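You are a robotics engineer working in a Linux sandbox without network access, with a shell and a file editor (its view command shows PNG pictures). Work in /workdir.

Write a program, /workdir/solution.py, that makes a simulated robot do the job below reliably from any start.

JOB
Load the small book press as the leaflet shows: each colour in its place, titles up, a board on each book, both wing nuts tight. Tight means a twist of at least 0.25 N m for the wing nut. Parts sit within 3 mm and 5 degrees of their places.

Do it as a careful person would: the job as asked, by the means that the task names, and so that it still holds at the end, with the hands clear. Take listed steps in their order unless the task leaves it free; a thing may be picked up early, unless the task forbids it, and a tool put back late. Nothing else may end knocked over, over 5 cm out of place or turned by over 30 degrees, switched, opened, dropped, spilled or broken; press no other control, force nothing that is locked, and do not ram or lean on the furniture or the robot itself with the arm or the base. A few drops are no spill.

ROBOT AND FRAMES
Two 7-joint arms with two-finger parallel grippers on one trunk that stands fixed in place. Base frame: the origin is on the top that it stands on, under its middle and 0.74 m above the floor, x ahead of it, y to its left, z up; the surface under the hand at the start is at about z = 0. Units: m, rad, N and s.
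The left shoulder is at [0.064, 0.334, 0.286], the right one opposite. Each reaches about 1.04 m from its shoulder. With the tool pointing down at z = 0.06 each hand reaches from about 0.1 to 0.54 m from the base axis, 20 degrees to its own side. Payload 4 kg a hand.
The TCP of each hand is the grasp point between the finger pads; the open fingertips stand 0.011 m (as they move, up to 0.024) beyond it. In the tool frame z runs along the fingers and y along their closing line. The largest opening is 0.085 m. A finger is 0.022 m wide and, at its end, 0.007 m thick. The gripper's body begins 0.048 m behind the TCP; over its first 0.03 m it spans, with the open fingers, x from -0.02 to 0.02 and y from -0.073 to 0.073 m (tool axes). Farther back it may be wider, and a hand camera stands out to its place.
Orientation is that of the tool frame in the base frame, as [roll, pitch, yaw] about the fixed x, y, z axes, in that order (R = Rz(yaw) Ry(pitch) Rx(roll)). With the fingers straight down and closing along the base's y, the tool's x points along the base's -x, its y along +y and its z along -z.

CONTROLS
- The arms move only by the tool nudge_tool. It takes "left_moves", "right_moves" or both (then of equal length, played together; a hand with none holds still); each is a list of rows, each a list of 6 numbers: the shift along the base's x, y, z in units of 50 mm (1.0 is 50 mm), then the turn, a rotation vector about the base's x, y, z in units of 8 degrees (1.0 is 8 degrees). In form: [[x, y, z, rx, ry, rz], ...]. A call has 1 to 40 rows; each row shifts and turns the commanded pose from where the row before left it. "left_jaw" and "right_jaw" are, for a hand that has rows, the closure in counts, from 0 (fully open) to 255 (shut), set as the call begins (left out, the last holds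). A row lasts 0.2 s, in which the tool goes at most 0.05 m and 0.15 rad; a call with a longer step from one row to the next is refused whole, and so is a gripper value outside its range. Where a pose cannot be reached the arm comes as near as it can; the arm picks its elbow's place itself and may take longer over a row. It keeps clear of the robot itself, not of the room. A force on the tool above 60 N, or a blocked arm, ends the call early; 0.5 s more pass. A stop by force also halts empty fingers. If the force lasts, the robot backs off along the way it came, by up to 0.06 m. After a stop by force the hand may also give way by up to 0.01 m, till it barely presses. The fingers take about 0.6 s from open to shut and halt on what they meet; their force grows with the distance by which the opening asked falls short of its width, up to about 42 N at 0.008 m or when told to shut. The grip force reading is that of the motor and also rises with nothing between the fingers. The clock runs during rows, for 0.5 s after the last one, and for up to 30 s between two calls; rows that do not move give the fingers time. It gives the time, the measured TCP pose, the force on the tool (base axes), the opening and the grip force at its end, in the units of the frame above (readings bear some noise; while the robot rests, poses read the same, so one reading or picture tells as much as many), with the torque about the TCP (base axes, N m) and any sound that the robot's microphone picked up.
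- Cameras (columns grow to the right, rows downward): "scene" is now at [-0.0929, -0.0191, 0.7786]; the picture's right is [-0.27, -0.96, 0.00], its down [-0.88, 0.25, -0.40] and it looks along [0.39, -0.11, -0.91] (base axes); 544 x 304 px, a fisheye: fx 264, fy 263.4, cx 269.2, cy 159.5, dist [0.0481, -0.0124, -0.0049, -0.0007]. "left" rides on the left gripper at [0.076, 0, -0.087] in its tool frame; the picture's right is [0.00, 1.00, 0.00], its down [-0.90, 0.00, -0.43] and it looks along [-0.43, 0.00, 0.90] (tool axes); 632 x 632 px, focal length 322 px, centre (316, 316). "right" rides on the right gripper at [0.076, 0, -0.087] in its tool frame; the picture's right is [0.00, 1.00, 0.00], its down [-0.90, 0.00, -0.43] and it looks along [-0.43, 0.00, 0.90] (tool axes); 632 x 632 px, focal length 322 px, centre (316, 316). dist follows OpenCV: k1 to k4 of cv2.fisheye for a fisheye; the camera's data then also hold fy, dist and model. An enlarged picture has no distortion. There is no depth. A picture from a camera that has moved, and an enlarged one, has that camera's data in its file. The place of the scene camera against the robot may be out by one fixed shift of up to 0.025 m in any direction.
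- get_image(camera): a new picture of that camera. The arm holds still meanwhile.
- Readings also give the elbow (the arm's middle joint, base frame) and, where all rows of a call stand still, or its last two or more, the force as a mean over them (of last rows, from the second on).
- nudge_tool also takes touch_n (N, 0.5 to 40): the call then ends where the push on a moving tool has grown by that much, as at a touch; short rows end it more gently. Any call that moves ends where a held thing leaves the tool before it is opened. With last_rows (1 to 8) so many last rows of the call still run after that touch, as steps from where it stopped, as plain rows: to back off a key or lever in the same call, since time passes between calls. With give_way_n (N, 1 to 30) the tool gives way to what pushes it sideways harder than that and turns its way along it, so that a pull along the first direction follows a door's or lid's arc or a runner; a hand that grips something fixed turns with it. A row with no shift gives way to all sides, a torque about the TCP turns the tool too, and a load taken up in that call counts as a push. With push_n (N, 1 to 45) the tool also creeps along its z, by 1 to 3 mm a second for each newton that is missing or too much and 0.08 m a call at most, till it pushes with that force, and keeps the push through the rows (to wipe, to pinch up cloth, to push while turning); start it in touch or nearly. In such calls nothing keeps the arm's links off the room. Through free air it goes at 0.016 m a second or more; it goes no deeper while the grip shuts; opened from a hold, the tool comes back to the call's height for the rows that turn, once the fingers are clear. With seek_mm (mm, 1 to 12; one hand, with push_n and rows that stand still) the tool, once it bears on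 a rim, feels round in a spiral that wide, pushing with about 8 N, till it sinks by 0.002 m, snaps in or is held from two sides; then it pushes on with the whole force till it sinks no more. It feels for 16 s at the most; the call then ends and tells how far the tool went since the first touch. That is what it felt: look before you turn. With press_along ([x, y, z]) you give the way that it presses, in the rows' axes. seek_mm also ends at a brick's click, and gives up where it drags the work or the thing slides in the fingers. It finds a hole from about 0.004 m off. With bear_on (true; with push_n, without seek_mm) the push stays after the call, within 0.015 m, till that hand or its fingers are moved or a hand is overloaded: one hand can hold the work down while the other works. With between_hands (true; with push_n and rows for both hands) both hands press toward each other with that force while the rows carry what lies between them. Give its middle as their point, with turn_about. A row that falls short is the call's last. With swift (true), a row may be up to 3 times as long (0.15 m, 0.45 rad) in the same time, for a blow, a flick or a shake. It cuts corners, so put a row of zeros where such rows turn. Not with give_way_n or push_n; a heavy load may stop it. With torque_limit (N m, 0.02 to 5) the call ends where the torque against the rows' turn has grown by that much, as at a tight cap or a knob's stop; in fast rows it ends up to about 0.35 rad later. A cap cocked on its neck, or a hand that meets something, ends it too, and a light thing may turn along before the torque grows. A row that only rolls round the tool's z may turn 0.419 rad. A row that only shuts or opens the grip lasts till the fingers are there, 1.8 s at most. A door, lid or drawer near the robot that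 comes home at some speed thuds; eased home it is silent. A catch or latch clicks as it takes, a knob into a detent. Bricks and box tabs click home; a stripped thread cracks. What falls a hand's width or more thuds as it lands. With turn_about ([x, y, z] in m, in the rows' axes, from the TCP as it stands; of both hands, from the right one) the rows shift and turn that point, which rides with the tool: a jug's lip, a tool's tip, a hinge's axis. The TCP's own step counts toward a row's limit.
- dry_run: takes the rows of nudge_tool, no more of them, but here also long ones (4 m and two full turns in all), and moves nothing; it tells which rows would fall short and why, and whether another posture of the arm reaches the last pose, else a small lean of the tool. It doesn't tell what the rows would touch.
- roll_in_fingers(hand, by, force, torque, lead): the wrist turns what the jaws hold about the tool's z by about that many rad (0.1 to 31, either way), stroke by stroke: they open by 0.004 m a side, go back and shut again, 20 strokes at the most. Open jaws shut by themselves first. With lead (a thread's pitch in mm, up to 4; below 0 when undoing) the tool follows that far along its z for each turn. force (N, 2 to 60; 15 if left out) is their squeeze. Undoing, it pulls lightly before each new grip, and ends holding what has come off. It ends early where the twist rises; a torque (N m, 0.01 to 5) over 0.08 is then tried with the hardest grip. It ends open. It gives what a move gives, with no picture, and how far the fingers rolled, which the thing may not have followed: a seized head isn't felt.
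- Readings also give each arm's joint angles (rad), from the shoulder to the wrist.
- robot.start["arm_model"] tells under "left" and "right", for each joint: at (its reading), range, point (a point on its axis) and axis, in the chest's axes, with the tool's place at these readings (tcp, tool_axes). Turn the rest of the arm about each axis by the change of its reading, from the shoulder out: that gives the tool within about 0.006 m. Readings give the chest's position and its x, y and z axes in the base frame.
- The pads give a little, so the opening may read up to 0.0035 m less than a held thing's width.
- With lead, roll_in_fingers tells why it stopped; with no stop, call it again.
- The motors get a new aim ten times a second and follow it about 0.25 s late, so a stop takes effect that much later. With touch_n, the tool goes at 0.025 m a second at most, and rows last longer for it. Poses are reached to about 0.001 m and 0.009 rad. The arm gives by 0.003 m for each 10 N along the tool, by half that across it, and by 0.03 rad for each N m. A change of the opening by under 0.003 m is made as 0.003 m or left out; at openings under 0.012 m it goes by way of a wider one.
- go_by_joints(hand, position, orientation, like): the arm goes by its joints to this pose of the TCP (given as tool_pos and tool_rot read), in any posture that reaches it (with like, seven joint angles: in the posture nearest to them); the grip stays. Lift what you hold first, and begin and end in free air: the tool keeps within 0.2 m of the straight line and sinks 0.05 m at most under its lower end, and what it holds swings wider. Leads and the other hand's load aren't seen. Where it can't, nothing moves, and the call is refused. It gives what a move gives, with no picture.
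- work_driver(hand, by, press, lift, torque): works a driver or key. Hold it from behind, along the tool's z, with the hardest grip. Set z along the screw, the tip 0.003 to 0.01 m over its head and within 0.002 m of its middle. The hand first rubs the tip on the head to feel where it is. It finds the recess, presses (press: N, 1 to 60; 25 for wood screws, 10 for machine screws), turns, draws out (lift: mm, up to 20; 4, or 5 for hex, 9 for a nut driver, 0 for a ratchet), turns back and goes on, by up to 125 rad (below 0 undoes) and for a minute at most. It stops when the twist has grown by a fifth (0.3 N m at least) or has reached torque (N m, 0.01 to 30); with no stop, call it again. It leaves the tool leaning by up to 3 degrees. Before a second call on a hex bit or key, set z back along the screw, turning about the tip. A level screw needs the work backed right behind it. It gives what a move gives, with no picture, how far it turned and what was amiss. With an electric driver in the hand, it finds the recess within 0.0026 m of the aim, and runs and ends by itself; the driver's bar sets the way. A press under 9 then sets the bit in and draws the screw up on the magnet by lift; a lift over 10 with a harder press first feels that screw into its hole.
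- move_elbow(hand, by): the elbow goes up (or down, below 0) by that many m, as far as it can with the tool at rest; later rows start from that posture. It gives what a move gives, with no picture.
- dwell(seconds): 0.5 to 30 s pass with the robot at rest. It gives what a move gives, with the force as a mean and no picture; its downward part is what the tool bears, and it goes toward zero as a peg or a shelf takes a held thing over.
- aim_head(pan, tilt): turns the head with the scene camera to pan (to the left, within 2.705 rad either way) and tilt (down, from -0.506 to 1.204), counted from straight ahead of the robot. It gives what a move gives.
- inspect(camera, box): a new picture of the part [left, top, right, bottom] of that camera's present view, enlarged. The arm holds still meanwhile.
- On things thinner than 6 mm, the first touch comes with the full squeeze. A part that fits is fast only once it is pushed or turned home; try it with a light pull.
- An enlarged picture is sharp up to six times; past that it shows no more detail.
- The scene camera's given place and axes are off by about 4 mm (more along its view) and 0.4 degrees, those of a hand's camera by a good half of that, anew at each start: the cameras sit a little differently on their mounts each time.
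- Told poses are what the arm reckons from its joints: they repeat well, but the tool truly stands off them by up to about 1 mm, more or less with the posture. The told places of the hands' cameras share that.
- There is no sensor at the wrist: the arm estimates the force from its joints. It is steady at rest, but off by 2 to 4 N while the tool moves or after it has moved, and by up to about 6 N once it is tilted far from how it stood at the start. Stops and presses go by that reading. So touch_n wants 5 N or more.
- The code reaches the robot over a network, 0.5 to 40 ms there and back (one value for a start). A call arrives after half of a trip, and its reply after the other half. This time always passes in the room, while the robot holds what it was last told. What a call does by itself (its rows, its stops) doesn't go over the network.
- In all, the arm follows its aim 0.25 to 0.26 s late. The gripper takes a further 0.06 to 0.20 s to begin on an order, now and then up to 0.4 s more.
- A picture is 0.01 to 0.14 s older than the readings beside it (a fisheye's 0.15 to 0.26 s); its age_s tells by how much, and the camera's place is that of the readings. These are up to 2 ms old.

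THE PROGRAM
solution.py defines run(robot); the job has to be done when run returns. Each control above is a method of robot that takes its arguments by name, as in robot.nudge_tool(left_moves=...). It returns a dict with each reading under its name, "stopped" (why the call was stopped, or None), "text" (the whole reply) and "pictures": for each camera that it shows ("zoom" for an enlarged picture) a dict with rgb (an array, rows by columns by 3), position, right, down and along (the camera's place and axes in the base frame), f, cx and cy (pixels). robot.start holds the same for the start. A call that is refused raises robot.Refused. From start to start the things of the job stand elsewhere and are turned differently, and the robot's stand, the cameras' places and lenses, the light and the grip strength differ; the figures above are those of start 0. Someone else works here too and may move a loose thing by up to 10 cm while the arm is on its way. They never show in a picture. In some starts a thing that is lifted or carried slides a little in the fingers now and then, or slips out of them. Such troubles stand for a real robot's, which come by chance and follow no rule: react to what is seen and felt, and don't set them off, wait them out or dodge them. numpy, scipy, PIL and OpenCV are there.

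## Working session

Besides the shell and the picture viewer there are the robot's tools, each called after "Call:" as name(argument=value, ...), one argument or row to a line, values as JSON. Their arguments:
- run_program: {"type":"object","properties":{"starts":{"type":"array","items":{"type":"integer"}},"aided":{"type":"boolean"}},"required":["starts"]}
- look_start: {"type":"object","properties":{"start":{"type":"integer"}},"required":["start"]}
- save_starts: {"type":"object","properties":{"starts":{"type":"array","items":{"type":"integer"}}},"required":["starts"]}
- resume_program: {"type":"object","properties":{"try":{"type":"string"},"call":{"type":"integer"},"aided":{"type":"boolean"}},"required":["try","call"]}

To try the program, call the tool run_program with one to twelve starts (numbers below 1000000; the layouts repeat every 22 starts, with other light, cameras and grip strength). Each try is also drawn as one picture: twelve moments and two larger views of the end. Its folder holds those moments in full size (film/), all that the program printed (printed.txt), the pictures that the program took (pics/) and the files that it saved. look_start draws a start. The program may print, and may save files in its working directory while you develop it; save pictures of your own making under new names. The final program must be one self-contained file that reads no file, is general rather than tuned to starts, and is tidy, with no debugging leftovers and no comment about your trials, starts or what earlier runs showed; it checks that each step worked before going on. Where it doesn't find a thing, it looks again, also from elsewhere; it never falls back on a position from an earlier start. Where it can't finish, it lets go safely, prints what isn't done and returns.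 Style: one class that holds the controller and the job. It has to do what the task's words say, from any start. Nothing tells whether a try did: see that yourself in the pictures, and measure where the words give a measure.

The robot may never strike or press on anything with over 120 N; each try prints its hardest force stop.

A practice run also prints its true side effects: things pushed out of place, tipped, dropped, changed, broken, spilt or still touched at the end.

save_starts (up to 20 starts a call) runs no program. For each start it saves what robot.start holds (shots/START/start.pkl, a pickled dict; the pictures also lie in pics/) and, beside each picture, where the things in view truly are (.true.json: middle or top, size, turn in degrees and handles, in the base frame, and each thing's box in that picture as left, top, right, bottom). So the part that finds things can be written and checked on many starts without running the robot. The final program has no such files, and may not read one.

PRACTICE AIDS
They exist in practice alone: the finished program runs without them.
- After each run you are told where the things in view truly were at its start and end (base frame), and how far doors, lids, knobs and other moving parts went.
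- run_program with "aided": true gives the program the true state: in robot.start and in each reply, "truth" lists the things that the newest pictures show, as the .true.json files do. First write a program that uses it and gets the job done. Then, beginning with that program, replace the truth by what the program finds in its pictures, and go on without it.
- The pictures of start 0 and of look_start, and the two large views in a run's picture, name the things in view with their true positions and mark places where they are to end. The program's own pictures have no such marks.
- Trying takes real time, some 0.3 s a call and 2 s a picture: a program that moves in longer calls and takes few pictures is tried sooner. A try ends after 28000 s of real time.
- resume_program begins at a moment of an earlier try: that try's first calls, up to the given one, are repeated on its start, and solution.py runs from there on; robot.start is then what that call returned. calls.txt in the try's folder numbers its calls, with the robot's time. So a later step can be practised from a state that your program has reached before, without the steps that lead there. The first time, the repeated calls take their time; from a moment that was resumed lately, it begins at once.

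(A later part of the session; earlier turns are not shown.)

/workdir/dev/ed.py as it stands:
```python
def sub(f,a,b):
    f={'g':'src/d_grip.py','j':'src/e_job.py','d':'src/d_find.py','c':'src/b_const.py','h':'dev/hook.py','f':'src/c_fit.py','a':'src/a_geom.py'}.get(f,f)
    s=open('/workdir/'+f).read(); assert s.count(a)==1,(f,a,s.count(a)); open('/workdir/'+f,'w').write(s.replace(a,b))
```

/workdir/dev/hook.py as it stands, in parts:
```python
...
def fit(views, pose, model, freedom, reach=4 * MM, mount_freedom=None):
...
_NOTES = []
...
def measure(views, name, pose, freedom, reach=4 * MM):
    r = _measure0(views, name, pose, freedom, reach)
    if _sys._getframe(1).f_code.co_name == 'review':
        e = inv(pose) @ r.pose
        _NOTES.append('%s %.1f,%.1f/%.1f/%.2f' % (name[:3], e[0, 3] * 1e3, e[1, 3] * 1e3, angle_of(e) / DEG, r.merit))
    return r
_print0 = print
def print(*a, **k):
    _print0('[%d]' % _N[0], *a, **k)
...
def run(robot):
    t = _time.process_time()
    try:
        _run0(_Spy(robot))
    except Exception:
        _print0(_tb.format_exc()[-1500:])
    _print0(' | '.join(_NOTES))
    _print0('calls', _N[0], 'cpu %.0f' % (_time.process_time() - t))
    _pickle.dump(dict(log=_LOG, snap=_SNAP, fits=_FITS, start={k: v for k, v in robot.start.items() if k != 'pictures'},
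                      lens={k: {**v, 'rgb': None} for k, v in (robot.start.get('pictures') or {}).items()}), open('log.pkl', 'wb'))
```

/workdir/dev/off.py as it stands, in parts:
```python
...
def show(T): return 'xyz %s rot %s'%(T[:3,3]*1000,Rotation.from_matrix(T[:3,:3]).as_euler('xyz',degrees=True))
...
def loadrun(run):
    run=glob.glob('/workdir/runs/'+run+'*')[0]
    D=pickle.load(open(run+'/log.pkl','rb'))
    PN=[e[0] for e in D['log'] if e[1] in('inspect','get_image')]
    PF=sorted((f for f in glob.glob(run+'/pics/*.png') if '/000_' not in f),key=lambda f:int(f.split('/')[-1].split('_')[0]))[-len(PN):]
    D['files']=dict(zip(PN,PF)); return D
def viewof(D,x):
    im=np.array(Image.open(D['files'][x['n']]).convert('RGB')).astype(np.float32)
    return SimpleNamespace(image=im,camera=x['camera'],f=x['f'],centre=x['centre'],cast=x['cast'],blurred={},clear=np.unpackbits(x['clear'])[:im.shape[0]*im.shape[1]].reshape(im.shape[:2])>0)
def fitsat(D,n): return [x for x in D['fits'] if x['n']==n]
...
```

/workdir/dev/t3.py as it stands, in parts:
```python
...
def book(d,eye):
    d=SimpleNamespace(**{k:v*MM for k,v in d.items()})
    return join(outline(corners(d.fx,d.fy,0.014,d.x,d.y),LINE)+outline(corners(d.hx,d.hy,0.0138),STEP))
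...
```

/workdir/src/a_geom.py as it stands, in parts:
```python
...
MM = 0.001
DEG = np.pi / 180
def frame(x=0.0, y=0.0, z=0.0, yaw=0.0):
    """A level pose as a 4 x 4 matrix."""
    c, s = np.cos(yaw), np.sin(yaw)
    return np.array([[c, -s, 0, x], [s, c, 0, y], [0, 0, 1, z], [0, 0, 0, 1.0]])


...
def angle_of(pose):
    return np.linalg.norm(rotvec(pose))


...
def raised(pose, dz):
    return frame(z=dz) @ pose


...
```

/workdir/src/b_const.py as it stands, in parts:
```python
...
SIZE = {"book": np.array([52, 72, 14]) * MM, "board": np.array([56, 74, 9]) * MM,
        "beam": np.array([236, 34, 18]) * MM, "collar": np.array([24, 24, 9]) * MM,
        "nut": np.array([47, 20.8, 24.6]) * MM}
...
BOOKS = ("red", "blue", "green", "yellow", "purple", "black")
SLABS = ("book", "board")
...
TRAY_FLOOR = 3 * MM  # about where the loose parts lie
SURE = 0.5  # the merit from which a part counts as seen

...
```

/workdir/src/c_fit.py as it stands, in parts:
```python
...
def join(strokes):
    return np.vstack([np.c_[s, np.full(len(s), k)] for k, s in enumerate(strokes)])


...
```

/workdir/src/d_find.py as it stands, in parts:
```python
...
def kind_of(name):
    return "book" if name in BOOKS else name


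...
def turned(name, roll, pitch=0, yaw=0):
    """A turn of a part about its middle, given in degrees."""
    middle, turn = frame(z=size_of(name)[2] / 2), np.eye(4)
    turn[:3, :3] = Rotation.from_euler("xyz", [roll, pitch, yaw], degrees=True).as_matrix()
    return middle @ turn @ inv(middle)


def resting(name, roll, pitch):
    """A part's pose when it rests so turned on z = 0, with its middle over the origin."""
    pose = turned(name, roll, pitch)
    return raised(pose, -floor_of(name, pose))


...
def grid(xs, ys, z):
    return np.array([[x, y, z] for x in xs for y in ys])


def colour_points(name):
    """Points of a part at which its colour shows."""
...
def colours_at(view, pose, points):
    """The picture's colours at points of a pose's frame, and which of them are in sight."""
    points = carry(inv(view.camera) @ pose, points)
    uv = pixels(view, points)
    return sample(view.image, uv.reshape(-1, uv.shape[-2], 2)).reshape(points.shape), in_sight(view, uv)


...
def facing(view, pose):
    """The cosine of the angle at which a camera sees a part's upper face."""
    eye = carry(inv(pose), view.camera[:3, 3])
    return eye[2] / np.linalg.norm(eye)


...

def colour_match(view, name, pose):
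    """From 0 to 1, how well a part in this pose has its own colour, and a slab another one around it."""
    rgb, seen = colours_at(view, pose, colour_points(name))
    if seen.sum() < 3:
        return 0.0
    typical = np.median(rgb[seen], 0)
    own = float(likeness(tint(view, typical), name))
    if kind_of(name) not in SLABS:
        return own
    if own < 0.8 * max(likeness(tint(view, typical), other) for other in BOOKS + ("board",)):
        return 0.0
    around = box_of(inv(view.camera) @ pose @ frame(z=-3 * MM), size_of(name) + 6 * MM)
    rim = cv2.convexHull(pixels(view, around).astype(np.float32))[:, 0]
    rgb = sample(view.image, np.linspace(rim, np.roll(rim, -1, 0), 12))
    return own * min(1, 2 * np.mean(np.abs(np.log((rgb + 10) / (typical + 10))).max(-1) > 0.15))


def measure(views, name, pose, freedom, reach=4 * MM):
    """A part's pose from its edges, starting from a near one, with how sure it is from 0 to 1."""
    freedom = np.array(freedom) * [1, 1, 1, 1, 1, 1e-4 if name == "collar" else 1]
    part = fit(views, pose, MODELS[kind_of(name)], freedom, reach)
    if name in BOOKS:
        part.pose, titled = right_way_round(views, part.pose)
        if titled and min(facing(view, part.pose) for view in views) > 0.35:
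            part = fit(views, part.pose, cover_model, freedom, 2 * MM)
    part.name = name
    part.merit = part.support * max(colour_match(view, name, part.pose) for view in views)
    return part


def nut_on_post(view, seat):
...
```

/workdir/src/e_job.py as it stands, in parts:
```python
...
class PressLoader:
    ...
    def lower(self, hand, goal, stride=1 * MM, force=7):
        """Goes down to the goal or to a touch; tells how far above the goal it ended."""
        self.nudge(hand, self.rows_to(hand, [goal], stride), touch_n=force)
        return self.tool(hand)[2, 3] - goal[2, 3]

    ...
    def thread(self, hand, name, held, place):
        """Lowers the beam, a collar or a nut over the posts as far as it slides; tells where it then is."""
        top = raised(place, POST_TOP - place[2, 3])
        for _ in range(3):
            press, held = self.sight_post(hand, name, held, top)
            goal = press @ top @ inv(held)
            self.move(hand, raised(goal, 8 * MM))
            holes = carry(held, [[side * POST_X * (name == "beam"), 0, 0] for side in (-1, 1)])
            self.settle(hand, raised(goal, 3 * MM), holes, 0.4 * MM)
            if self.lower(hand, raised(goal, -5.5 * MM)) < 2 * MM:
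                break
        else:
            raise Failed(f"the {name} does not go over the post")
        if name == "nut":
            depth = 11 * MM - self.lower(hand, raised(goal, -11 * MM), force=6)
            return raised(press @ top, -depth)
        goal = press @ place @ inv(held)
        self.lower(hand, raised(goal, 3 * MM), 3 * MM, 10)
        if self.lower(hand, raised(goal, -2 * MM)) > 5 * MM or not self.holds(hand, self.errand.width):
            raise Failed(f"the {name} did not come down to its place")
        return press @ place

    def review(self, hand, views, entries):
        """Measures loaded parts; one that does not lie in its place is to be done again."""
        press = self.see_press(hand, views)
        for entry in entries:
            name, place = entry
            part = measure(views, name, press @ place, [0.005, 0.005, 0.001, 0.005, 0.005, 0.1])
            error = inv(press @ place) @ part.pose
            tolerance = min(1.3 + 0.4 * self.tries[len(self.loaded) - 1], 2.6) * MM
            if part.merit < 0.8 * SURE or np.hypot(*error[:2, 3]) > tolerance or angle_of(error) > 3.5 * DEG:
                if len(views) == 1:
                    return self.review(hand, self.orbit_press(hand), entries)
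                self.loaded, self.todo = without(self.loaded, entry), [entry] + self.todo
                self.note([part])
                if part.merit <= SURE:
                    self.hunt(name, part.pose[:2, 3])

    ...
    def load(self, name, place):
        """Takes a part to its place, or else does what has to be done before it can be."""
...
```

```bash
cd /workdir; python3 dev/rep.py 021_start3 l 143 210 | cut -c1-200 | grep -v "^[0-9]* [lr] [123] " | head -70; python3 - <<'E'
import pickle,numpy as np
from scipy.spatial.transform import Rotation as R
D=pickle.load(open('runs/021_start3/log.pkl','rb'))
for f in D['fits']:
    if 143<=f['n']<=210 or (f['n']<42 and abs(f['pose'][1,3]-0.388)<0.02):
        p=f['pose']
        print(f['n'],f['model'][:10],round(f['support'],2),np.round(p[:3,3]*1e3,1),np.round(R.from_matrix(p[:3,:3]).as_euler('xyz',degrees=True)))
E
```

```text
143 r 5 d [ 0.  0. 70.] [0. 0. 0.] {} -> [398.8 196.3 128.3] [179.7   6.9  52.2] w64.1 F [-0.9, 0.6, 0.0] T [0.0, -0.18, 0.08] 
144 inspect {'camera': 'right', 'box': [22, 75, 456, 509]} 
145 r 17 d [ -68.8 -323.   141.7] [  3.5  -6.8 -52.1] {'right_jaw': 0} -> [ 330.4 -127.1  270.9] [-179.8    0.1    0.3] w85.1 F [-1.7, 0.0, -0.1] T [0.08, -0.24, 0.02] 
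146 dry_run  
147 l 9 d [ -45.7 -141.7  -80.5] [-0.  33.1  0.9] {'left_jaw': 69} -> [284.5 392.5 190. ] [-179.8   33.1    0.9] w61.9 F [1.4, -1.7, 2.3] T [0.44, -0.14, -0.16] 
149 l 20 d [  0.5  -0.7 -90.8] [ 0.1  0.  -0.2] {'touch_n': 10} -> [283.6 393.   99.1] [-179.9   33.1    1.4] w61.9 F [3.1, -1.0, 1.0] T [0.11, 0.28, -0.04] 
150 inspect {'camera': 'left', 'box': [214, 119, 424, 329]} 
152 l 19 d [ -0.5  -0.  -69.7] [ 0.1  0.1 -0.2] {'touch_n': 7} -> [283.2 393.2  29. ] [-179.9   33.2    0.9] w61.9 F [1.3, -0.7, 2.2] T [0.08, -0.01, -0.09] 
153 inspect {'camera': 'left', 'box': [176, 207, 462, 493]} 
155 l 24 d [ 88.   59.4 160.5] [ 92.  -54.9  57.6] {} -> [371.3 452.  189. ] [-179.2  -57.2   91.2] w52.0 F [3.0, 1.2, 3.2] T [-0.8, 0.26, 0.21] 
157 l 19 d [  0.1   0.3 -87.1] [0.3 0.  0.1] {'touch_n': 10} -> [371.2 453.1 102.4] [179.7 -57.2  92.2] w52.0 F [1.7, 2.2, 3.6] T [-1.05, -0.03, 0.19] 
158 l 28 d [  0.   0. -53.] [ 0. -0.  0.] {'touch_n': 7} -> [370.5 452.6  51.3] [179.7 -57.1  92.2] w52.0 F [-0.8, 1.1, 5.0] T [-0.75, -0.15, 0.02] stopped in row 28 (left hand): the force on the tool
160 l 5 d [ 0.  0. 70.] [ 0.  0. -0.] {} -> [370.3 452.4 121.5] [179.7 -57.1  92.2] w61.9 F [-0.3, 0.4, 3.6] T [-0.64, -0.08, -0.07] 
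161 dry_run  
162 l 18 d [-1.1 36.7 68.5] [-102.    -3.5   -0.3] {'left_jaw': 69} -> [369.4 488.7 190.3] [179.3  45.   91.6] w61.9 F [-1.5, -2.6, -0.1] T [0.39, -0.38, 0.43] 
164 l 14 d [  0.5  -0.7 -64.8] [-0.1 -0.1  0.2] {'touch_n': 10} -> [369.  488.1 124.7] [179.8  44.9  92.1] w61.9 F [-0.1, -3.4, 0.6] T [0.29, -0.19, 0.23] 
165 inspect {'camera': 'left', 'box': [216, 131, 418, 333]} 
167 l 5 d [ 0.  0. 70.] [ 0. -0. -0.] {} -> [369.2 488.1 194.5] [179.8  44.8  92.1] w61.9 F [1.2, -1.2, -0.1] T [0.28, -0.03, -0.17] 
168 l 28 d [ -1.2 -20.   -4.5] [ -52.1  -64.8 -170.1] {'left_jaw': 0} -> [369.  468.5 189.3] [-179.8    0.4  -96.8] w85.1 F [0.4, -0.6, 0.7] T [-0.01, 0.03, 0.05] 
169 inspect {'camera': 'left', 'box': [81, 18, 525, 462]} 
170 l 19 d [18.1 28.6  0.7] [ -0.5  -0.4 123.6] {'left_jaw': 0} -> [386.7 497.  190.2] [179.7  -0.1  26.8] w85.1 F [0.0, -1.0, 0.8] T [0.14, -0.11, -0.03] 
171 inspect {'camera': 'left', 'box': [100, 0, 572, 472]} 
172 l 19 d [-34.3   2.   -0.2] [ -0.3   0.4 123.3] {'left_jaw': 0} -> [352.9 499.  190.5] [-179.9   -0.1  150.3] w85.1 F [1.2, -0.7, 0.6] T [0.04, 0.25, -0.06] 
173 inspect {'camera': 'left', 'box': [60, 0, 534, 474]} 
174 l 40 d [ -16.5 -306.4   -0.5] [   0.3    0.3 -297.7] {'left_jaw': 0} -> [338.2 190.8 190.3] [-179.9    0.1 -147.4] w85.1 F [-0.5, -1.0, 0.5] T [0.17, -0.19, 0.03] 
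176 inspect {'camera': 'left', 'box': [60, 65, 574, 579]} 
177 l 19 d [32.8  5.1 -0.3] [ -0.3   0.2 123.3] {'left_jaw': 0} -> [371.5 195.3 190.1] [179.8  -0.1 -24.1] w85.1 F [-1.0, -0.4, 0.6] T [0.06, -0.18, -0.03] 
178 inspect {'camera': 'left', 'box': [120, 53, 594, 527]} 
179 l 19 d [-21.1  28.9  -0.1] [  0.1   0.3 123.8] {'left_jaw': 0} -> [350.8 224.3 190.3] [180.    0.1 100. ] w85.1 F [1.6, -0.5, -0.4] T [0.14, -0.01, 0.07] 
180 inspect {'camera': 'left', 'box': [42, 50, 526, 534]} 
181 dry_run  
182 l 28 d [ 20.1 229.3  -0.3] [  42.4   71.4 -169.3] {'left_jaw': 69} -> [370.6 454.3 190.1] [-179.7   44.6  -88. ] w61.9 F [1.4, 0.9, 3.7] T [-0.4, 0.01, 0.14] 
184 l 15 d [  0.2  -0.5 -65.2] [-0.  -0.2  0.2] {'touch_n': 10} -> [370.8 454.  124.5] [-179.8   45.2  -87.6] w61.9 F [1.6, 2.0, 2.5] T [-0.7, -0.04, 0.13] 
185 inspect {'camera': 'left', 'box': [217, 131, 419, 333]} 
187 l 19 d [  0.2  -0.3 -69.8] [-0.2 -0.  -0.2] {'touch_n': 7} -> [371.2 453.5  54.1] [-179.9   45.3  -87.6] w61.9 F [1.7, 2.0, 5.1] T [-0.94, 0.2, 0.17] 
188 inspect {'camera': 'left', 'box': [188, 254, 448, 514]} 
190 l 5 d [ 0.  0. 70.] [-0. -0. -0.] {} -> [371.1 453.5 124.3] [-179.7   45.1  -87.6] w61.9 F [-0.3, -0.6, 3.8] T [-0.66, -0.05, 0.05] 
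191 l 15 d [ -34.7 -260.9   65.7] [-42.9  26.2 -53.7] {'left_jaw': 0} -> [336.8 192.6 190.7] [ 180.    -0.1 -147.6] w85.1 F [0.6, -0.9, 1.8] T [0.16, 0.15, 0.07] 
192 inspect {'camera': 'left', 'box': [56, 66, 570, 580]} 
193 l 19 d [34.1  3.6 -0.7] [  0.2   0.  123.7] {'left_jaw': 0} -> [370.1 196.  190.3] [179.9   0.2 -23.7] w85.1 F [0.5, -1.3, 0.6] T [0.32, 0.01, 0.03] 
194 inspect {'camera': 'left', 'box': [118, 44, 598, 524]} 
195 l 19 d [-19.7  28.2  -0.3] [  0.3  -0.1 123.3] {'left_jaw': 0} -> [350.  224.6 190.4] [-179.7   -0.1   99.8] w85.1 F [0.5, 0.4, -0.6] T [-0.03, -0.07, 0.16] 
196 inspect {'camera': 'left', 'box': [46, 52, 530, 536]} 
197 dry_run  
198 l 12 d [ 19.8 265.6  -0.4] [-45.  -5.  -7.] {'left_jaw': 69} -> [369.7 490.6 190.3] [179.3  45.1  91.6] w61.9 F [-0.5, -1.3, -1.0] T [-0.07, -0.09, 0.15] 
200 l 15 d [ -0.7   0.2 -65.4] [-0.1  0.2 -0.1] {'touch_n': 10} -> [368.4 490.1 124.5] [-180.    45.4   91.7] w61.9 F [-0.8, -2.0, 1.0] T [0.39, -0.04, 0.21] 
201 inspect {'camera': 'left', 'box': [220, 131, 422, 333]} 
203 l 5 d [ 0.  0. 70.] [0. 0. 0.] {} -> [369.3 489.7 194.7] [-179.6   45.    91.9] w61.9 F [-0.9, -1.8, -0.1] T [0.23, -0.31, 0.22] 
204 l 28 d [ -1.2 -20.   -4.7] [ -52.7  -64.4 -169.3] {'left_jaw': 0} -> [368.7 470.3 189.8] [179.8   0.1 -96.3] w85.1 F [0.7, -0.3, 1.9] T [0.0, -0.1, 0.0] 
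205 inspect {'camera': 'left', 'box': [80, 21, 522, 463]} 
206 l 19 d [18.4 28.5  0.2] [  0.2  -0.3 123.3] {'left_jaw': 0} -> [388.2 499.1 189.9] [179.9   0.2  27.1] w85.1 F [0.9, -0.7, 0.7] T [0.12, 0.02, 0.1] 
207 inspect {'camera': 'left', 'box': [101, 0, 573, 472]} 
208 l 19 d [-35.7   1.4   0.1] [  0.2   0.2 123.2] {'left_jaw': 0} -> [353.  500.2 189.6] [180.    0.  150.5] w85.1 F [-0.1, -0.6, 0.3] T [0.08, 0.0, 0.1] 
209 inspect {'camera': 'left', 'box': [58, 0, 534, 476]} 
210 l 40 d [ -16.6 -307.6    0.4] [  -0.     0.1 -297.9] {'left_jaw': 0} -> [337.4 192.3 190.7] [ 180.    -0.1 -147.8] w85.1 F [1.0, -0.4, 0.4] T [-0.12, -0.02, 0.03] 
32 slab_model 0.81 [370.8 389.    3.9] [-0.  0. 92.]
32 cover_mode 0.91 [370.8 388.8   4.1] [ -0.  -0. -88.]
36 slab_model 0.81 [272.5 392.5   3.2] [ 0. -0. 91.]
41 nut_model 0.68 [450.9 385.9   3.7] [-0. -0. 94.]
144 press_mode 0.86 [350.9 203.2  -0.8] [ -0.   0. -37.]
144 slab_model 0.65 [383.9 176.9  35. ] [  0.   0. -38.]
150 slab_model 0.75 [271.8 392.8  17.4] [-180.   -0.   91.]
153 slab_model 0.75 [271.6 392.6  17.8] [-180.   -0.   91.]
165 slab_model 0.84 [370.2 463.7  39.6] [  90.   -0. -178.]
165 cover_mode 0.3 [370.2 463.8  39.5] [  90.   -0. -178.]
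185 slab_model 0.98 [370.3 479.4  39.9] [90. -0.  2.]
185 cover_mode 1.0 [370.3 478.9  40. ] [90. -0.  2.]
188 slab_model 1.0 [370.2 479.   40.1] [90. -0.  2.]
201 slab_model 0.87 [370.2 463.9  39.9] [-90.   0.   2.]
201 cover_mode 0.3 [370.2 463.9  39.6] [  90.   -0. -178.]
```

```bash
cd /workdir && python3 dev/rep.py 021_start3 c3 36 150 153 165 185 188
```

```text
(no output)
```

View /workdir/dev/m.png

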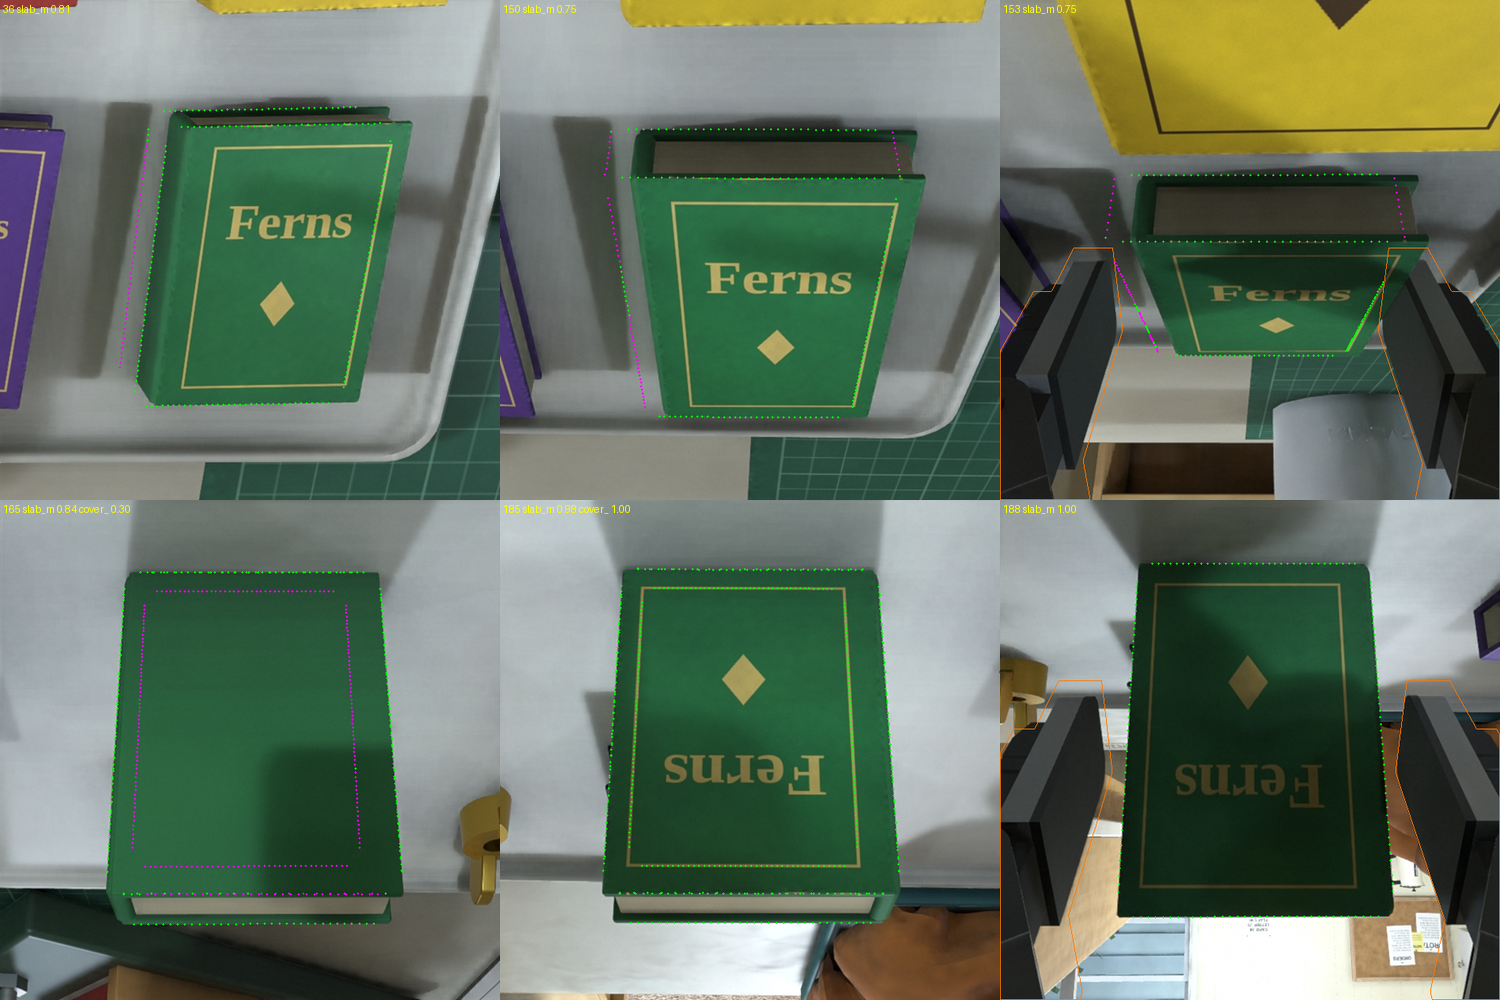

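```bash
cd /workdir && sed -n 40,60p dev/off.py; cat > dev/t14.py <<'E'
exec(open('/workdir/dev/off.py').read())
def lettering(view, pose):
    xs, ys = np.r_[-14:14:0.4] * MM, np.r_[6:20:0.4] * MM
    rgb, seen = colours_at(view, pose, grid(xs, ys, SIZE["book"][2]).reshape(len(xs), len(ys), 3))
    if seen.all(1).mean() < 0.5 or facing(view, pose) < 0.2:
        return np.nan
    tone = (40 * np.log(cv2.GaussianBlur(rgb, (0, 0), 0.7) + 20)).astype(np.uint8)
    strokes = cv2.absdiff(tone, cv2.medianBlur(tone, 11)).max(-1) / 40
    return np.median(strokes[seen.all(1), 5:-5].max(1))
rows=[]
for run in sorted(glob.glob('runs/01[4579]*')+glob.glob('runs/021*')):
    D=loadrun(run[5:])
    for x in D['fits']:
        if x['model']=='cover_model' and (x['support']>0.8 or run.endswith('021_start3')):
            v=viewof(D,x); p=x['pose']
            a=[lettering(v,p@frame(dx*MM,dy*MM)) for dx,dy in((0,0),(4.5,0),(-4.5,0),(0,3),(0,-3))]
            b=[lettering(v,p@frame(dx*MM,dy*MM)@turned('book',0,0,180)) for dx,dy in((0,0),(4.5,0),(-4.5,0),(0,3),(0,-3))]
            rows.append((run[5:],x['n'],x['support'],facing(v,p),a,b))
A=np.array([r[4] for r in rows]);B=np.array([r[5] for r in rows]); print(len(rows))
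print('title',np.nanpercentile(A,[0,1,5,50],axis=0)); print('foot',np.nanpercentile(B,[50,95,99,100],axis=0)); print('nan',np.isnan(A).mean(0),np.isnan(B).mean(0))
for r in sorted(rows,key=lambda r:np.nan_to_num(r[4][0],nan=9))[:8]: print(r[:2],np.round(r[2:4],2),np.array(r[4]),np.array(r[5]))
for r in sorted(rows,key=lambda r:-np.nan_to_num(np.max(r[5])))[:5]: print(r[:2],np.round(r[2:4],2),np.array(r[4]),np.array(r[5]))
E
python3 dev/t14.py
```

```text
    im=np.array(Image.open(D['files'][x['n']]).convert('RGB')).astype(np.float32)
    return SimpleNamespace(image=im,camera=x['camera'],f=x['f'],centre=x['centre'],cast=x['cast'],blurred={},clear=np.unpackbits(x['clear'])[:im.shape[0]*im.shape[1]].reshape(im.shape[:2])>0)
def fitsat(D,n): return [x for x in D['fits'] if x['n']==n]
def stateat(D,n): return [e[3] for e in D['log'] if e[0]<=n and isinstance(e[3],dict) and 'left_tool_pos' in e[3]][-1]
def toolat(D,n,h):
    s=stateat(D,n); T=frame(*s[h+'_tool_pos']); T[:3,:3]=Rotation.from_euler('xyz',s[h+'_tool_rot']).as_matrix(); return T
349
title [[0.03 0.03 0.03 0.03 0.03]
 [0.05 0.07 0.03 0.06 0.03]
 [0.17 0.17 0.15 0.16 0.17]
 [0.57 0.54 0.54 0.53 0.56]]
foot [[0.03 0.03 0.03 0.03 0.03]
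 [0.05 0.05 0.09 0.05 0.05]
 [0.15 0.15 0.14 0.15 0.15]
 [0.23 0.23 0.17 0.23 0.2 ]]
nan [0.03 0.03 0.03 0.03 0.03] [0.03 0.03 0.03 0.03 0.03]
('021_start3', 165) [0.3  0.83] [0.03 0.03 0.03 0.03 0.03] [0.03 0.03 0.03 0.03 0.03]
('021_start3', 201) [0.3  0.84] [0.03 0.03 0.03 0.03 0.03] [0.03 0.03 0.03 0.03 0.03]
('014_start1', 24) [0.81 0.82] [0.05 0.05 0.05 0.17 0.05] [0.07 0.07 0.07 0.07 0.15]
('021_start3', 222) [0.34 0.83] [0.05 0.07 0.03 0.05 0.03] [0.23 0.23 0.17 0.15 0.2 ]
('021_start3', 277) [0.37 0.83] [0.05 0.09 0.03 0.05 0.03] [0.23 0.23 0.17 0.15 0.2 ]
('015_start5', 22) [0.99 0.92] [0.07 0.07 0.07 0.07 0.07] [0.03 0.03 0.05 0.03 0.03]
('015_start2', 22) [0.84 0.8 ] [0.1 0.1 nan 0.1 0.1] [0.07 0.1   nan 0.07 0.17]
('015_start5', 22) [1.   0.93] [0.1  0.1  0.1  0.1  0.07] [0.05 0.05 0.05 0.05 0.05]
('015_start8', 24) [0.92 0.82] [0.1  0.1  0.1  0.12 0.2 ] [0.15 0.15 0.15 0.23 0.15]
('021_start3', 222) [0.34 0.83] [0.05 0.07 0.03 0.05 0.03] [0.23 0.23 0.17 0.15 0.2 ]
('021_start3', 277) [0.37 0.83] [0.05 0.09 0.03 0.05 0.03] [0.23 0.23 0.17 0.15 0.2 ]
('017_start8', 24) [0.94 0.82] [0.15 0.17 0.15 0.15 0.23] [0.07 0.06 0.07 0.2  0.07]
('014_start1', 24) [0.81 0.82] [0.05 0.05 0.05 0.17 0.05] [0.07 0.07 0.07 0.07 0.15]
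```

```bash
cd /workdir && cat >> dev/t14.py <<'E'
print('----')
rows=[]
for run in sorted(glob.glob('runs/019*')+glob.glob('runs/021*')):
    D=loadrun(run[5:])
    for x in D['fits']:
        if x['model']=='cover_model' and (x['support']>0.8):
            v=viewof(D,x); p=x['pose']
            a=lettering(v,p); b=lettering(v,p@turned('book',0,0,180))
            rgb=np.median(colours_at(v,p,colour_points('red'))[0],0)
            rows.append((a,b,run[5:],x['n'],round(facing(v,p),2),round(v.f/np.linalg.norm(v.camera[:3,3]-p[:3,3])*MM,1),rgb))
for r in sorted(rows,key=lambda r:np.nan_to_num(r[0],nan=9))[:14]: print(np.round(r[:2],2),*r[2:])
print()
for r in sorted(rows,key=lambda r:-np.nan_to_num(r[1]))[:6]: print(np.round(r[:2],2),*r[2:])
print([r[2:6] for r in rows if np.isnan(r[0]) or np.isnan(r[1])])
E
python3 dev/t14.py | sed -n '/----/,$p'
```

```text
----
[0.2  0.02] 021_start4 236 0.67 2.2 [123.8  101.87 144.65]
[0.25 0.02] 021_start4 71 0.61 2.1 [129.67 132.41 156.28]
[0.25 0.02] 021_start4 153 0.67 2.2 [208.42 180.4   86.93]
[0.25 0.02] 021_start4 246 0.84 2.6 [102.83  79.32 133.12]
[0.28 0.05] 021_start4 52 0.66 2.2 [171.43  82.41  68.22]
[0.28 0.02] 021_start4 79 0.8 2.1 [ 60.89  81.04 129.91]
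[0.29 0.02] 021_start4 257 0.67 2.2 [96.07 94.96 91.63]
[0.3  0.02] 021_start4 239 0.67 8.0 [ 94.11  78.49 117.89]
[0.32 0.05] 021_start4 60 0.79 2.1 [142.3   48.04  42.48]
[0.32 0.05] 021_start4 132 0.67 2.1 [ 74.66 119.44  74.01]
[0.35 0.05] 021_start4 163 0.84 2.3 [185.05 155.56  55.53]
[0.38 0.05] 021_start1 258 0.67 2.1 [ 80.66  55.82 116.71]
[0.38 0.05] 021_start4 265 0.83 2.6 [62.16 61.9  62.02]
[0.38 0.02] 021_start7 214 0.68 2.2 [ 87.55  57.17 116.31]

[0.6  0.05] 019_start8 52 0.95 2.5 [148.71  50.33  46.24]
[0.62 0.05] 021_start1 52 0.95 5.9 [155.5   54.89  53.31]
[0.57 0.05] 021_start1 55 0.95 2.5 [176.08  60.15  57.25]
[0.48 0.05] 021_start1 76 0.66 2.1 [ 55.04  79.62 143.43]
[0.52 0.05] 021_start1 84 0.83 2.1 [ 49.52  91.1  177.46]
[0.54 0.05] 021_start1 180 0.67 2.1 [ 62.   115.46  70.27]
[]
```

```bash
cd /workdir && python3 dev/rep.py 021_start3 l 240 296 | grep -E "inspect|get_image" | cut -d' ' -f1 | tr '\n' ' '; python3 dev/rep.py 021_start3 c3 245 264 267 222 277 286
```

```text
240 245 249 251 253 255 257 259 264 267 273 274 275 276 277 278 279 286 290 292 294 296 
```

View /workdir/dev/m.png

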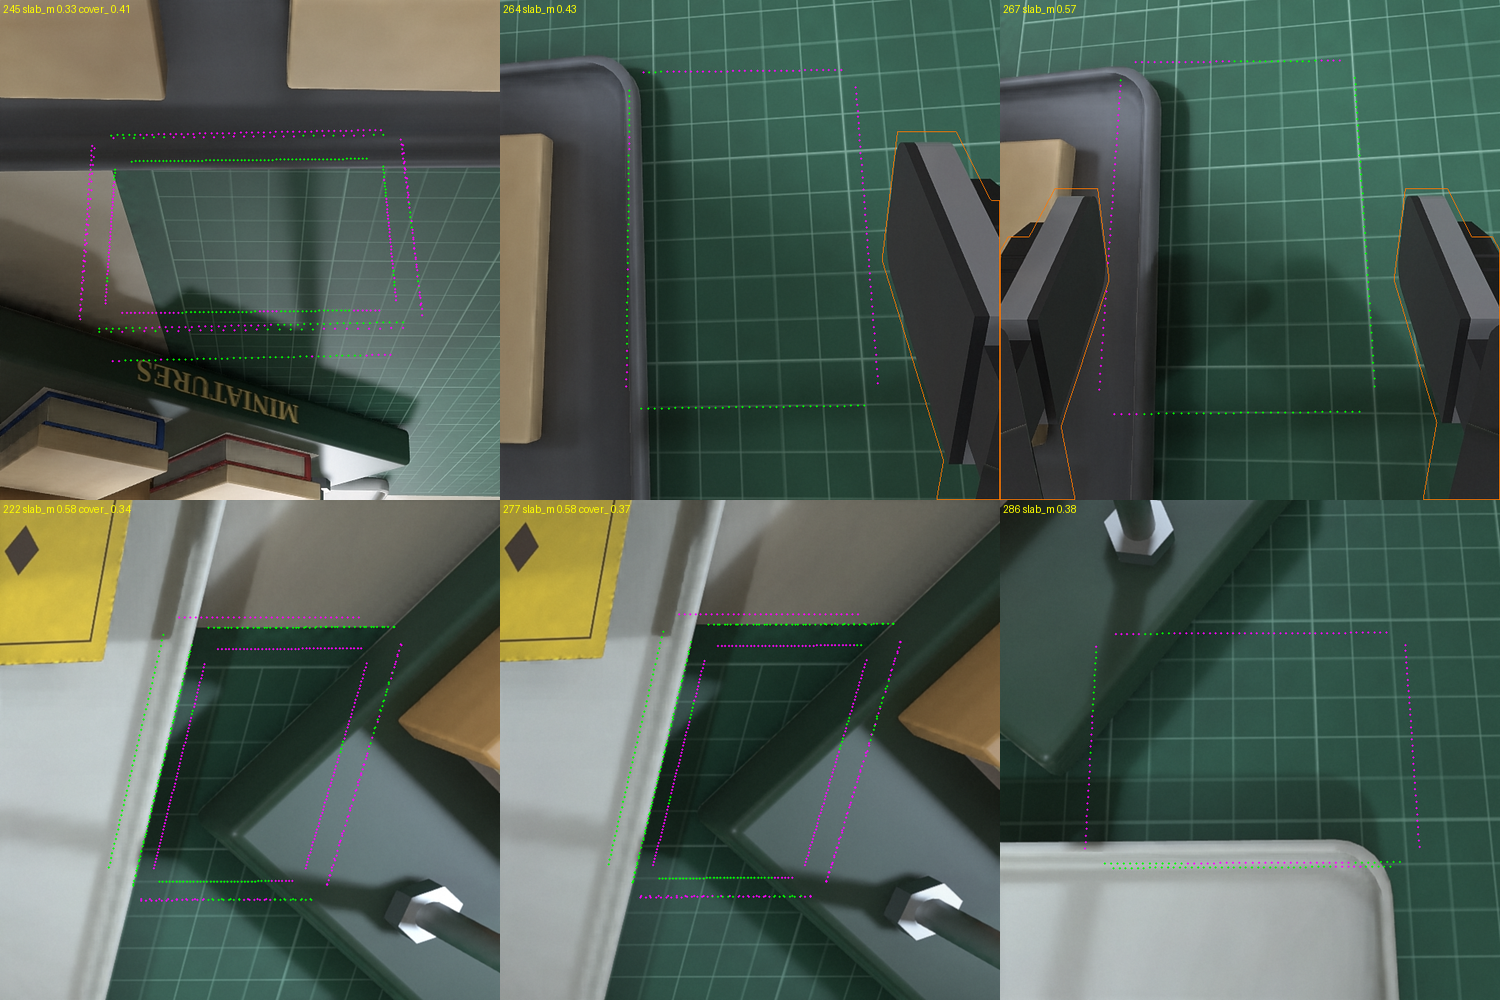

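```bash
cd /workdir && python3 dev/rep.py 021_start4 l 312 372 | cut -c1-215 | grep -v dry_run | sed -n '1,22p;40,62p'
```

```text
312 r 19 d [  0.   -0.5 -88.1] [0.1 0.2 0. ] {'touch_n': 10} -> [ 422.6 -474.7  101.5] [179.7   0.2 -97.8] w44.1 F [2.5, 0.5, 1.8] T [-0.09, 0.39, 0.07] 
313 inspect {'camera': 'right', 'box': [74, 0, 552, 478]} 
314 r 2 d [ 0.2 -0.8  0.1] [-0.2  0.   0.1] {} -> [ 422.4 -475.9  101.6] [179.7   0.2 -97.8] w44.1 F [2.5, 0.5, 2.0] T [-0.1, 0.33, 0.07] 
315 r 19 d [  0.    0.3 -69.8] [-0.3 -0.3  0.1] {'touch_n': 7} -> [ 423.1 -475.5   31.5] [-179.9   -0.3  -97.8] w44.1 F [2.8, 0.7, 0.8] T [-0.13, 0.46, 0.17] 
316 inspect {'camera': 'right', 'box': [13, 0, 615, 602]} 
317 r 3 d [0. 0. 0.] [0. 0. 0.] {'right_jaw': 183} -> [ 423.1 -475.5   31.7] [-179.9   -0.3  -97.8] w34.0 F [4.5, 2.3, 0.6] T [-0.3, 0.61, -0.04] 
318 r 18 d [-130.2  256.9  158.2] [-0.2 -0.3 75. ] {} -> [ 292.4 -218.7  189.6] [-179.6   -0.6  -22.7] w34.0 F [2.0, -1.2, -0.9] T [0.14, 0.2, 0.06] 
319 r 2 d [-0.2  0.   0. ] [-0.2  0.4 -0. ] {} -> [ 292.7 -219.   190.2] [-179.7   -0.2  -22.8] w34.0 F [1.9, -0.5, -2.0] T [0.06, 0.14, 0.01] 
320 r 5 d [ -0.5   0.3 -18.8] [-0.3 -0.   0.1] {'touch_n': 10} -> [ 292.4 -218.1  171.3] [179.8  -0.2 -22.8] w34.0 F [2.2, -0.4, 0.1] T [0.2, 0.42, 0.16] 
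321 get_image {'camera': 'right'} 
322 inspect {'camera': 'right', 'box': [69, 0, 313, 244]} 
323 r 3 d [12.8 32.  -4.7] [-0.1 -0.2 -0.2] {} -> [ 304.7 -185.9  166.3] [179.9  -0.6 -22.8] w34.0 F [1.3, -1.1, -1.5] T [0.15, 0.05, 0.08] 
324 r 2 d [ 0.4 -0.8 -4.6] [ 0.2  0.  -0.1] {} -> [ 305.9 -187.3  161.4] [179.9  -0.6 -22.8] w34.0 F [1.8, -0.4, 0.6] T [0.14, 0.22, 0.15] 
325 r 2 d [-0.8  0.6  0.3] [ 0.2  0.  -0.1] {} -> [ 304.4 -186.1  161.7] [-179.6   -0.5  -22.9] w34.0 F [2.6, -0.1, -2.0] T [0.05, 0.23, 0.07] 
326 r 2 d [ 0.7 -0.6  0. ] [-0.2  0.2 -0. ] {} -> [ 305.3 -187.4  162.6] [179.8  -0.2 -22.9] w34.0 F [2.0, 0.1, -2.2] T [0.1, 0.2, -0.01] 
327 r 2 d [-0.2  0.7 -0.9] [ 0.2 -0.3 -0. ] {} -> [ 305.2 -186.4  160.9] [-179.6   -0.5  -23.4] w34.0 F [1.7, -0.5, -1.0] T [0.09, 0.11, 0.08] 
328 r 2 d [-0.1 -0.3  0.8] [-0.2  0.2  0.4] {} -> [ 305.5 -186.4  161.8] [179.9  -0.6 -22.9] w34.0 F [1.2, 0.7, -1.0] T [-0.07, 0.24, 0.01] 
329 r 10 d [-0.4 -0.3 -8.6] [ 0.2  0.1 -0. ] {'touch_n': 7} -> [ 305.3 -186.2  152.6] [-179.8   -0.3  -22.8] w34.0 F [1.1, 0.8, 0.7] T [-0.15, 0.15, 0.02] 
330 r 12 d [  0.   -0.  -32.5] [ 0. -0. -0.] {'touch_n': 10} -> [ 305.7 -186.6  122.3] [-179.9    0.1  -22.9] w34.0 F [3.1, 1.4, 7.3] T [-0.14, 0.53, 0.16] 
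331 r 6 d [-0.  0. -5.] [ 0. -0. -0.] {'touch_n': 7} -> [ 305.8 -186.7  122.2] [-179.9   -0.3  -22.8] w34.0 F [2.4, 1.2, 2.5] T [-0.37, 0.12, 0.15] stopped in row 4 (right hand): the force on the tool changed by as 
332 r 16 d [ 117.3 -288.8   67.8] [ -0.   0. -75.] {} -> [ 422.6 -476.7  189.7] [-179.9   -0.2  -97.5] w34.0 F [1.8, 1.6, -0.1] T [-0.29, 0.3, 0.14] 
333 r 2 d [0.5 1.2 0. ] [-0.1  0.  -0.3] {} -> [ 423.2 -474.8  189.2] [-179.9   -0.2  -97.9] w34.0 F [1.6, 0.3, -0.8] T [-0.11, 0.26, 0.11] 
352 r 2 d [-1.6  1.5  0. ] [-0.  -0.1  0.2] {} -> [ 423.8 -475.4  189.8] [179.3   0.  -97.9] w44.1 F [2.5, 1.7, -1.2] T [-0.23, 0.19, -0.06] 
353 r 19 d [  0.  -0. -88.] [-0.  -0.1  0.1] {'touch_n': 10} -> [ 423.3 -475.7  101.9] [179.4   0.  -97.4] w44.1 F [1.8, 0.5, 1.1] T [-0.11, 0.15, 0.12] 
354 inspect {'camera': 'right', 'box': [75, 1, 551, 477]} 
355 r 2 d [-0.3  0.1  0.2] [-0.1 -0.6  0.1] {} -> [ 423.3 -475.7  102.1] [179.9   0.  -97.5] w44.1 F [2.8, 0.4, 0.4] T [-0.06, 0.34, 0.13] 
356 r 19 d [  0.2   0.4 -70.2] [-0.  -0.1 -0.2] {'touch_n': 7} -> [ 423.7 -475.8   31.7] [-179.7    0.   -97.4] w44.1 F [2.6, -0.9, 0.5] T [0.04, 0.38, 0.13] 
357 inspect {'camera': 'right', 'box': [16, 0, 616, 600]} 
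358 r 3 d [0. 0. 0.] [0. 0. 0.] {'right_jaw': 183} -> [ 423.6 -476.    31.8] [-179.7   -0.1  -97.5] w34.0 F [1.2, -0.9, -0.9] T [0.14, 0.26, 0.02] 
359 r 18 d [-130.5  256.2  158.1] [ 0.1 -0.3 75.2] {} -> [ 293.3 -220.   190.3] [-179.1   -0.3  -22.2] w34.0 F [1.7, 2.1, -0.9] T [-0.27, 0.12, -0.12] 
360 r 2 d [-0.2  0.9  0. ] [-0.5  0.4 -0.2] {} -> [ 293.  -218.9  190.1] [-180.    -0.1  -22.3] w34.0 F [3.8, 2.4, -0.3] T [-0.28, 0.46, 0.0] 
361 r 5 d [  0.1  -0.2 -18.6] [ 0.3 -0.1 -0.2] {'touch_n': 10} -> [ 293.1 -218.8  170.9] [-180.     0.   -22.8] w34.0 F [1.5, 1.8, 0.7] T [-0.23, 0.12, 0.14] 
362 get_image {'camera': 'right'} 
363 inspect {'camera': 'right', 'box': [69, 0, 313, 244]} 
364 r 3 d [12.8 32.1 -4.3] [-0.  -0.  -0.2] {} -> [ 305.9 -186.7  166.9] [-179.6    0.1  -22.8] w34.0 F [1.4, 0.1, -3.0] T [-0.02, 0.18, -0.04] 
365 r 2 d [-0.  -0.3 -4.7] [-0.2 -0.2  0.2] {} -> [ 306.4 -187.2  162.4] [-179.6   -0.3  -22.9] w34.0 F [0.7, 1.6, -1.9] T [-0.06, 0.02, 0.03] 
366 r 2 d [-0.5  0.2 -0.2] [-0.1  0.2  0.3] {} -> [ 305.7 -187.3  161.7] [-180.     0.   -22.6] w34.0 F [1.9, 0.7, -1.6] T [-0.04, 0.17, 0.09] 
367 r 2 d [0.2 0.3 0.5] [ 0.1 -0.2 -0.1] {} -> [ 305.9 -186.2  162.5] [-180.    -0.1  -22.6] w34.0 F [1.2, 0.2, -2.1] T [0.05, 0.02, 0.12] 
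368 r 2 d [-0.  -0.8 -0.3] [ 0.2 -0.1 -0.1] {} -> [ 305.4 -187.4  162.1] [-179.4   -0.4  -22.6] w34.0 F [1.2, 0.8, -1.1] T [-0.09, 0.09, 0.01] 
369 r 2 d [0.5 0.4 0.1] [-0.2  0.4 -0.1] {} -> [ 306.2 -187.6  161.9] [180.   -0.1 -22.6] w34.0 F [0.9, 0.7, -0.5] T [0.05, 0.05, 0.01] 
370 r 10 d [-0.3  0.6 -8.2] [ 0.2 -0.1 -0. ] {'touch_n': 7} -> [ 306.1 -186.4  153.8] [180.    0.  -22.6] w34.0 F [2.8, 1.4, 2.3] T [-0.11, 0.28, 0.02] 
371 r 12 d [  0.   -0.  -32.5] [-0.  0.  0.] {'touch_n': 10} -> [ 306.4 -186.6  121. ] [180.    0.  -22.6] w34.0 F [1.8, 0.6, 2.3] T [-0.07, 0.15, -0.02] 
372 r 7 d [ 0.  0. -5.] [-0.  0.  0.] {'touch_n': 7} -> [ 306.8 -186.4  120.1] [-179.9   -0.1  -22.6] w34.0 F [1.1, 0.2, 3.2] T [-0.1, 0.17, -0.02] stopped in row 6 (right hand): the force on the tool changed by as 
```

```bash
cd /workdir && python3 - <<'E'
import sys; sys.path.insert(0,'dev')
from ed import sub
s=open('src/d_find.py').read()
a=s.index("def lettering("); b=s.index("def colour_match(")
s=s[:a]+'''def lettering(views, pose):
    """How much fine print shows where a book's title belongs; NaN if no picture shows that band."""
    xs, ys = np.r_[-14:14:0.4] * MM, np.r_[6:20:0.4] * MM
    amounts = [np.nan]
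    for view in views:
        rgb, seen = colours_at(view, pose, grid(xs, ys, SIZE["book"][2]).reshape(len(xs), len(ys), 3))
        if seen.all(1).mean() > 0.5 and facing(view, pose) > 0.3:
            tone = (40 * np.log(cv2.GaussianBlur(rgb, (0, 0), 0.7) + 20)).astype(np.uint8)
            strokes = cv2.absdiff(tone, cv2.medianBlur(tone, 11)).max(-1) / 40
            amounts.append(np.median(strokes[seen.all(1), 5:-5].max(1)))
    return np.fmax.reduce(amounts)


def right_way_round(views, pose):
    """A book's pose, turned so that its title is where the pictures show it, and whether they do.
    The back cover is plain; what has print at both ends of a face is no book."""
    poses = [pose @ turned("book", roll, 0, yaw) for roll in (0, 180) for yaw in (0, 180)]
    amounts = np.array([lettering(views, each) for each in poses])
    best = int(np.argmax(np.nan_to_num(amounts)))
    if amounts[best] > PRINTED:
        if amounts[best ^ 1] > max(PRINTED, amounts[best] / 2.5):
            return None, False
        return poses[best], True
    return poses[2 * int(amounts[:2].max() <= PRINTED)], False


'''+s[b:]
a=s.index("    if name in BOOKS:\n        part.pose, titled"); b=s.index("    part.name = name")
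s=s[:a]+'''    if name in BOOKS:
        pose, titled = right_way_round(views, part.pose)
        if pose is None:
            part.support = 0.0
        elif titled and min(facing(view, pose) for view in views) > 0.35:
            part = fit_cover(views, pose, freedom)
        else:
            part.pose = pose
'''+s[b:]
s=s.replace("def measure(views,",'''def fit_cover(views, pose, freedom):
    """Fits a book's front cover, whose printed border may have been taken for its edge."""
    fits = []
    for x, y in ((0, 0), (4.5, 0), (-4.5, 0), (0, 5), (0, -5)):
        fits.append(fit(views, pose @ frame(x * MM, y * MM), cover_model, freedom, 2 * MM))
        if fits[-1].support > 0.8:
            break
    return max(fits, key=lambda each: each.support)


def measure(views,''')
open('src/d_find.py','w').write(s)
sub('c',"SURE = 0.5 ","PRINTED = 0.09  # the contrast from which fine strokes count as print\nSURE = 0.5 ")
sub('j',"if self.lower(hand, raised(goal, -2 * MM)) > 5 * MM or","if self.lower(hand, raised(goal, -2 * MM)) > 8 * MM or")
sub('j',"tolerance = min(1.3 + 0.4 * self.tries[len(self.loaded) - 1], 2.6) * MM",
 "tolerance = (min(1.4 + 0.4 * self.tries[len(self.loaded) - 1], 2.6) if kind_of(name) in SLABS else 4) * MM")
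sub('h',"""    return r
_print0""","""    if _sys._getframe(1).f_code.co_name == 'confirm': _MERITS.append((round(float(r.merit), 2), name[:3], _N[0]))
    return r
_MERITS = []
_print0""")
sub('h',"_print0(' | '.join(_NOTES))","_print0(' | '.join(_NOTES), 'least confirms', sorted(_MERITS)[:4])")
sub('h',"        _NOTES.append('%s %.1f,%.1f/%.1f/%.2f'","        if np.hypot(*e[:2, 3]) > 0.0013 or r.merit < 0.65 or angle_of(e) > 1.5 * DEG: _NOTES.append('%s %.1f,%.1f/%.1f/%.2f'")
E
cat > dev/t15.py <<'E'
exec(open('/workdir/dev/off.py').read())
D=loadrun('021_start3')
for n in (36,150,153,165,185,188,201,222,245,264,267,286):
    x=fitsat(D,n)[0]; v=viewof(D,x); r=measure([v],'green',x['start'],[0.005,0.005,0.001,0.007,0.007,0.1])
    print(n,show(r.pose),'%.2f %.2f'%(r.support,r.merit),[round(lettering([v],r.pose@turned('book',a,0,b)),2) for a in(0,180) for b in (0,180)])
E
python3 dev/t15.py
```

```text
36 xyz [272.7  388.29   3.72] rot [ -0.27   0.06 -88.93] 0.91 0.90 [np.float64(0.72), np.float64(0.02), np.float64(nan), np.float64(nan)]
150 xyz [272.27 388.43   3.98] rot [ -0.16   0.12 -88.87] 1.00 1.00 [np.float64(0.78), np.float64(0.02), np.float64(nan), np.float64(nan)]
153 xyz [272.32 388.34   4.16] rot [ -0.13   0.17 -88.85] 0.90 0.63 [np.float64(0.57), np.float64(0.02), np.float64(nan), np.float64(nan)]
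165 xyz [369.67 477.68  39.6 ] rot [ -90.15   -0.11 -177.97] 0.84 0.84 [np.float64(nan), np.float64(nan), np.float64(0.02), np.float64(0.02)]
185 xyz [370.26 478.9   40.03] rot [89.99 -0.14  2.  ] 1.00 1.00 [np.float64(0.74), np.float64(0.02), np.float64(nan), np.float64(nan)]
188 xyz [370.17 478.57  40.07] rot [89.87 -0.14  1.96] 1.00 0.94 [np.float64(0.6), np.float64(0.02), np.float64(nan), np.float64(nan)]
201 xyz [369.7  477.94  39.91] rot [90.    0.14  1.96] 0.87 0.86 [np.float64(nan), np.float64(nan), np.float64(0.02), np.float64(0.02)]
222 xyz [308.37 310.53   2.82] rot [  0.08   0.03 -89.85] 0.38 0.38 [np.float64(0.19), np.float64(0.02), np.float64(nan), np.float64(nan)]
245 xyz [304.33  38.31  28.07] rot [169.72  86.04  78.97] 0.38 0.05 [np.float64(0.12), np.float64(0.1), np.float64(nan), np.float64(nan)]
264 xyz [250.44  57.21  33.39] rot [179.1   10.74  89.4 ] 0.00 0.00 [np.float64(nan), np.float64(nan), np.float64(0.35), np.float64(0.18)]
267 xyz [249.63  56.    19.24] rot [-0.81 10.74 89.95] 0.38 0.37 [np.float64(0.32), np.float64(0.12), np.float64(nan), np.float64(nan)]
286 xyz [246.23 314.39  16.97] rot [179.98  -0.03  89.86] 0.00 0.00 [np.float64(nan), np.float64(nan), np.float64(0.32), np.float64(0.18)]
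```

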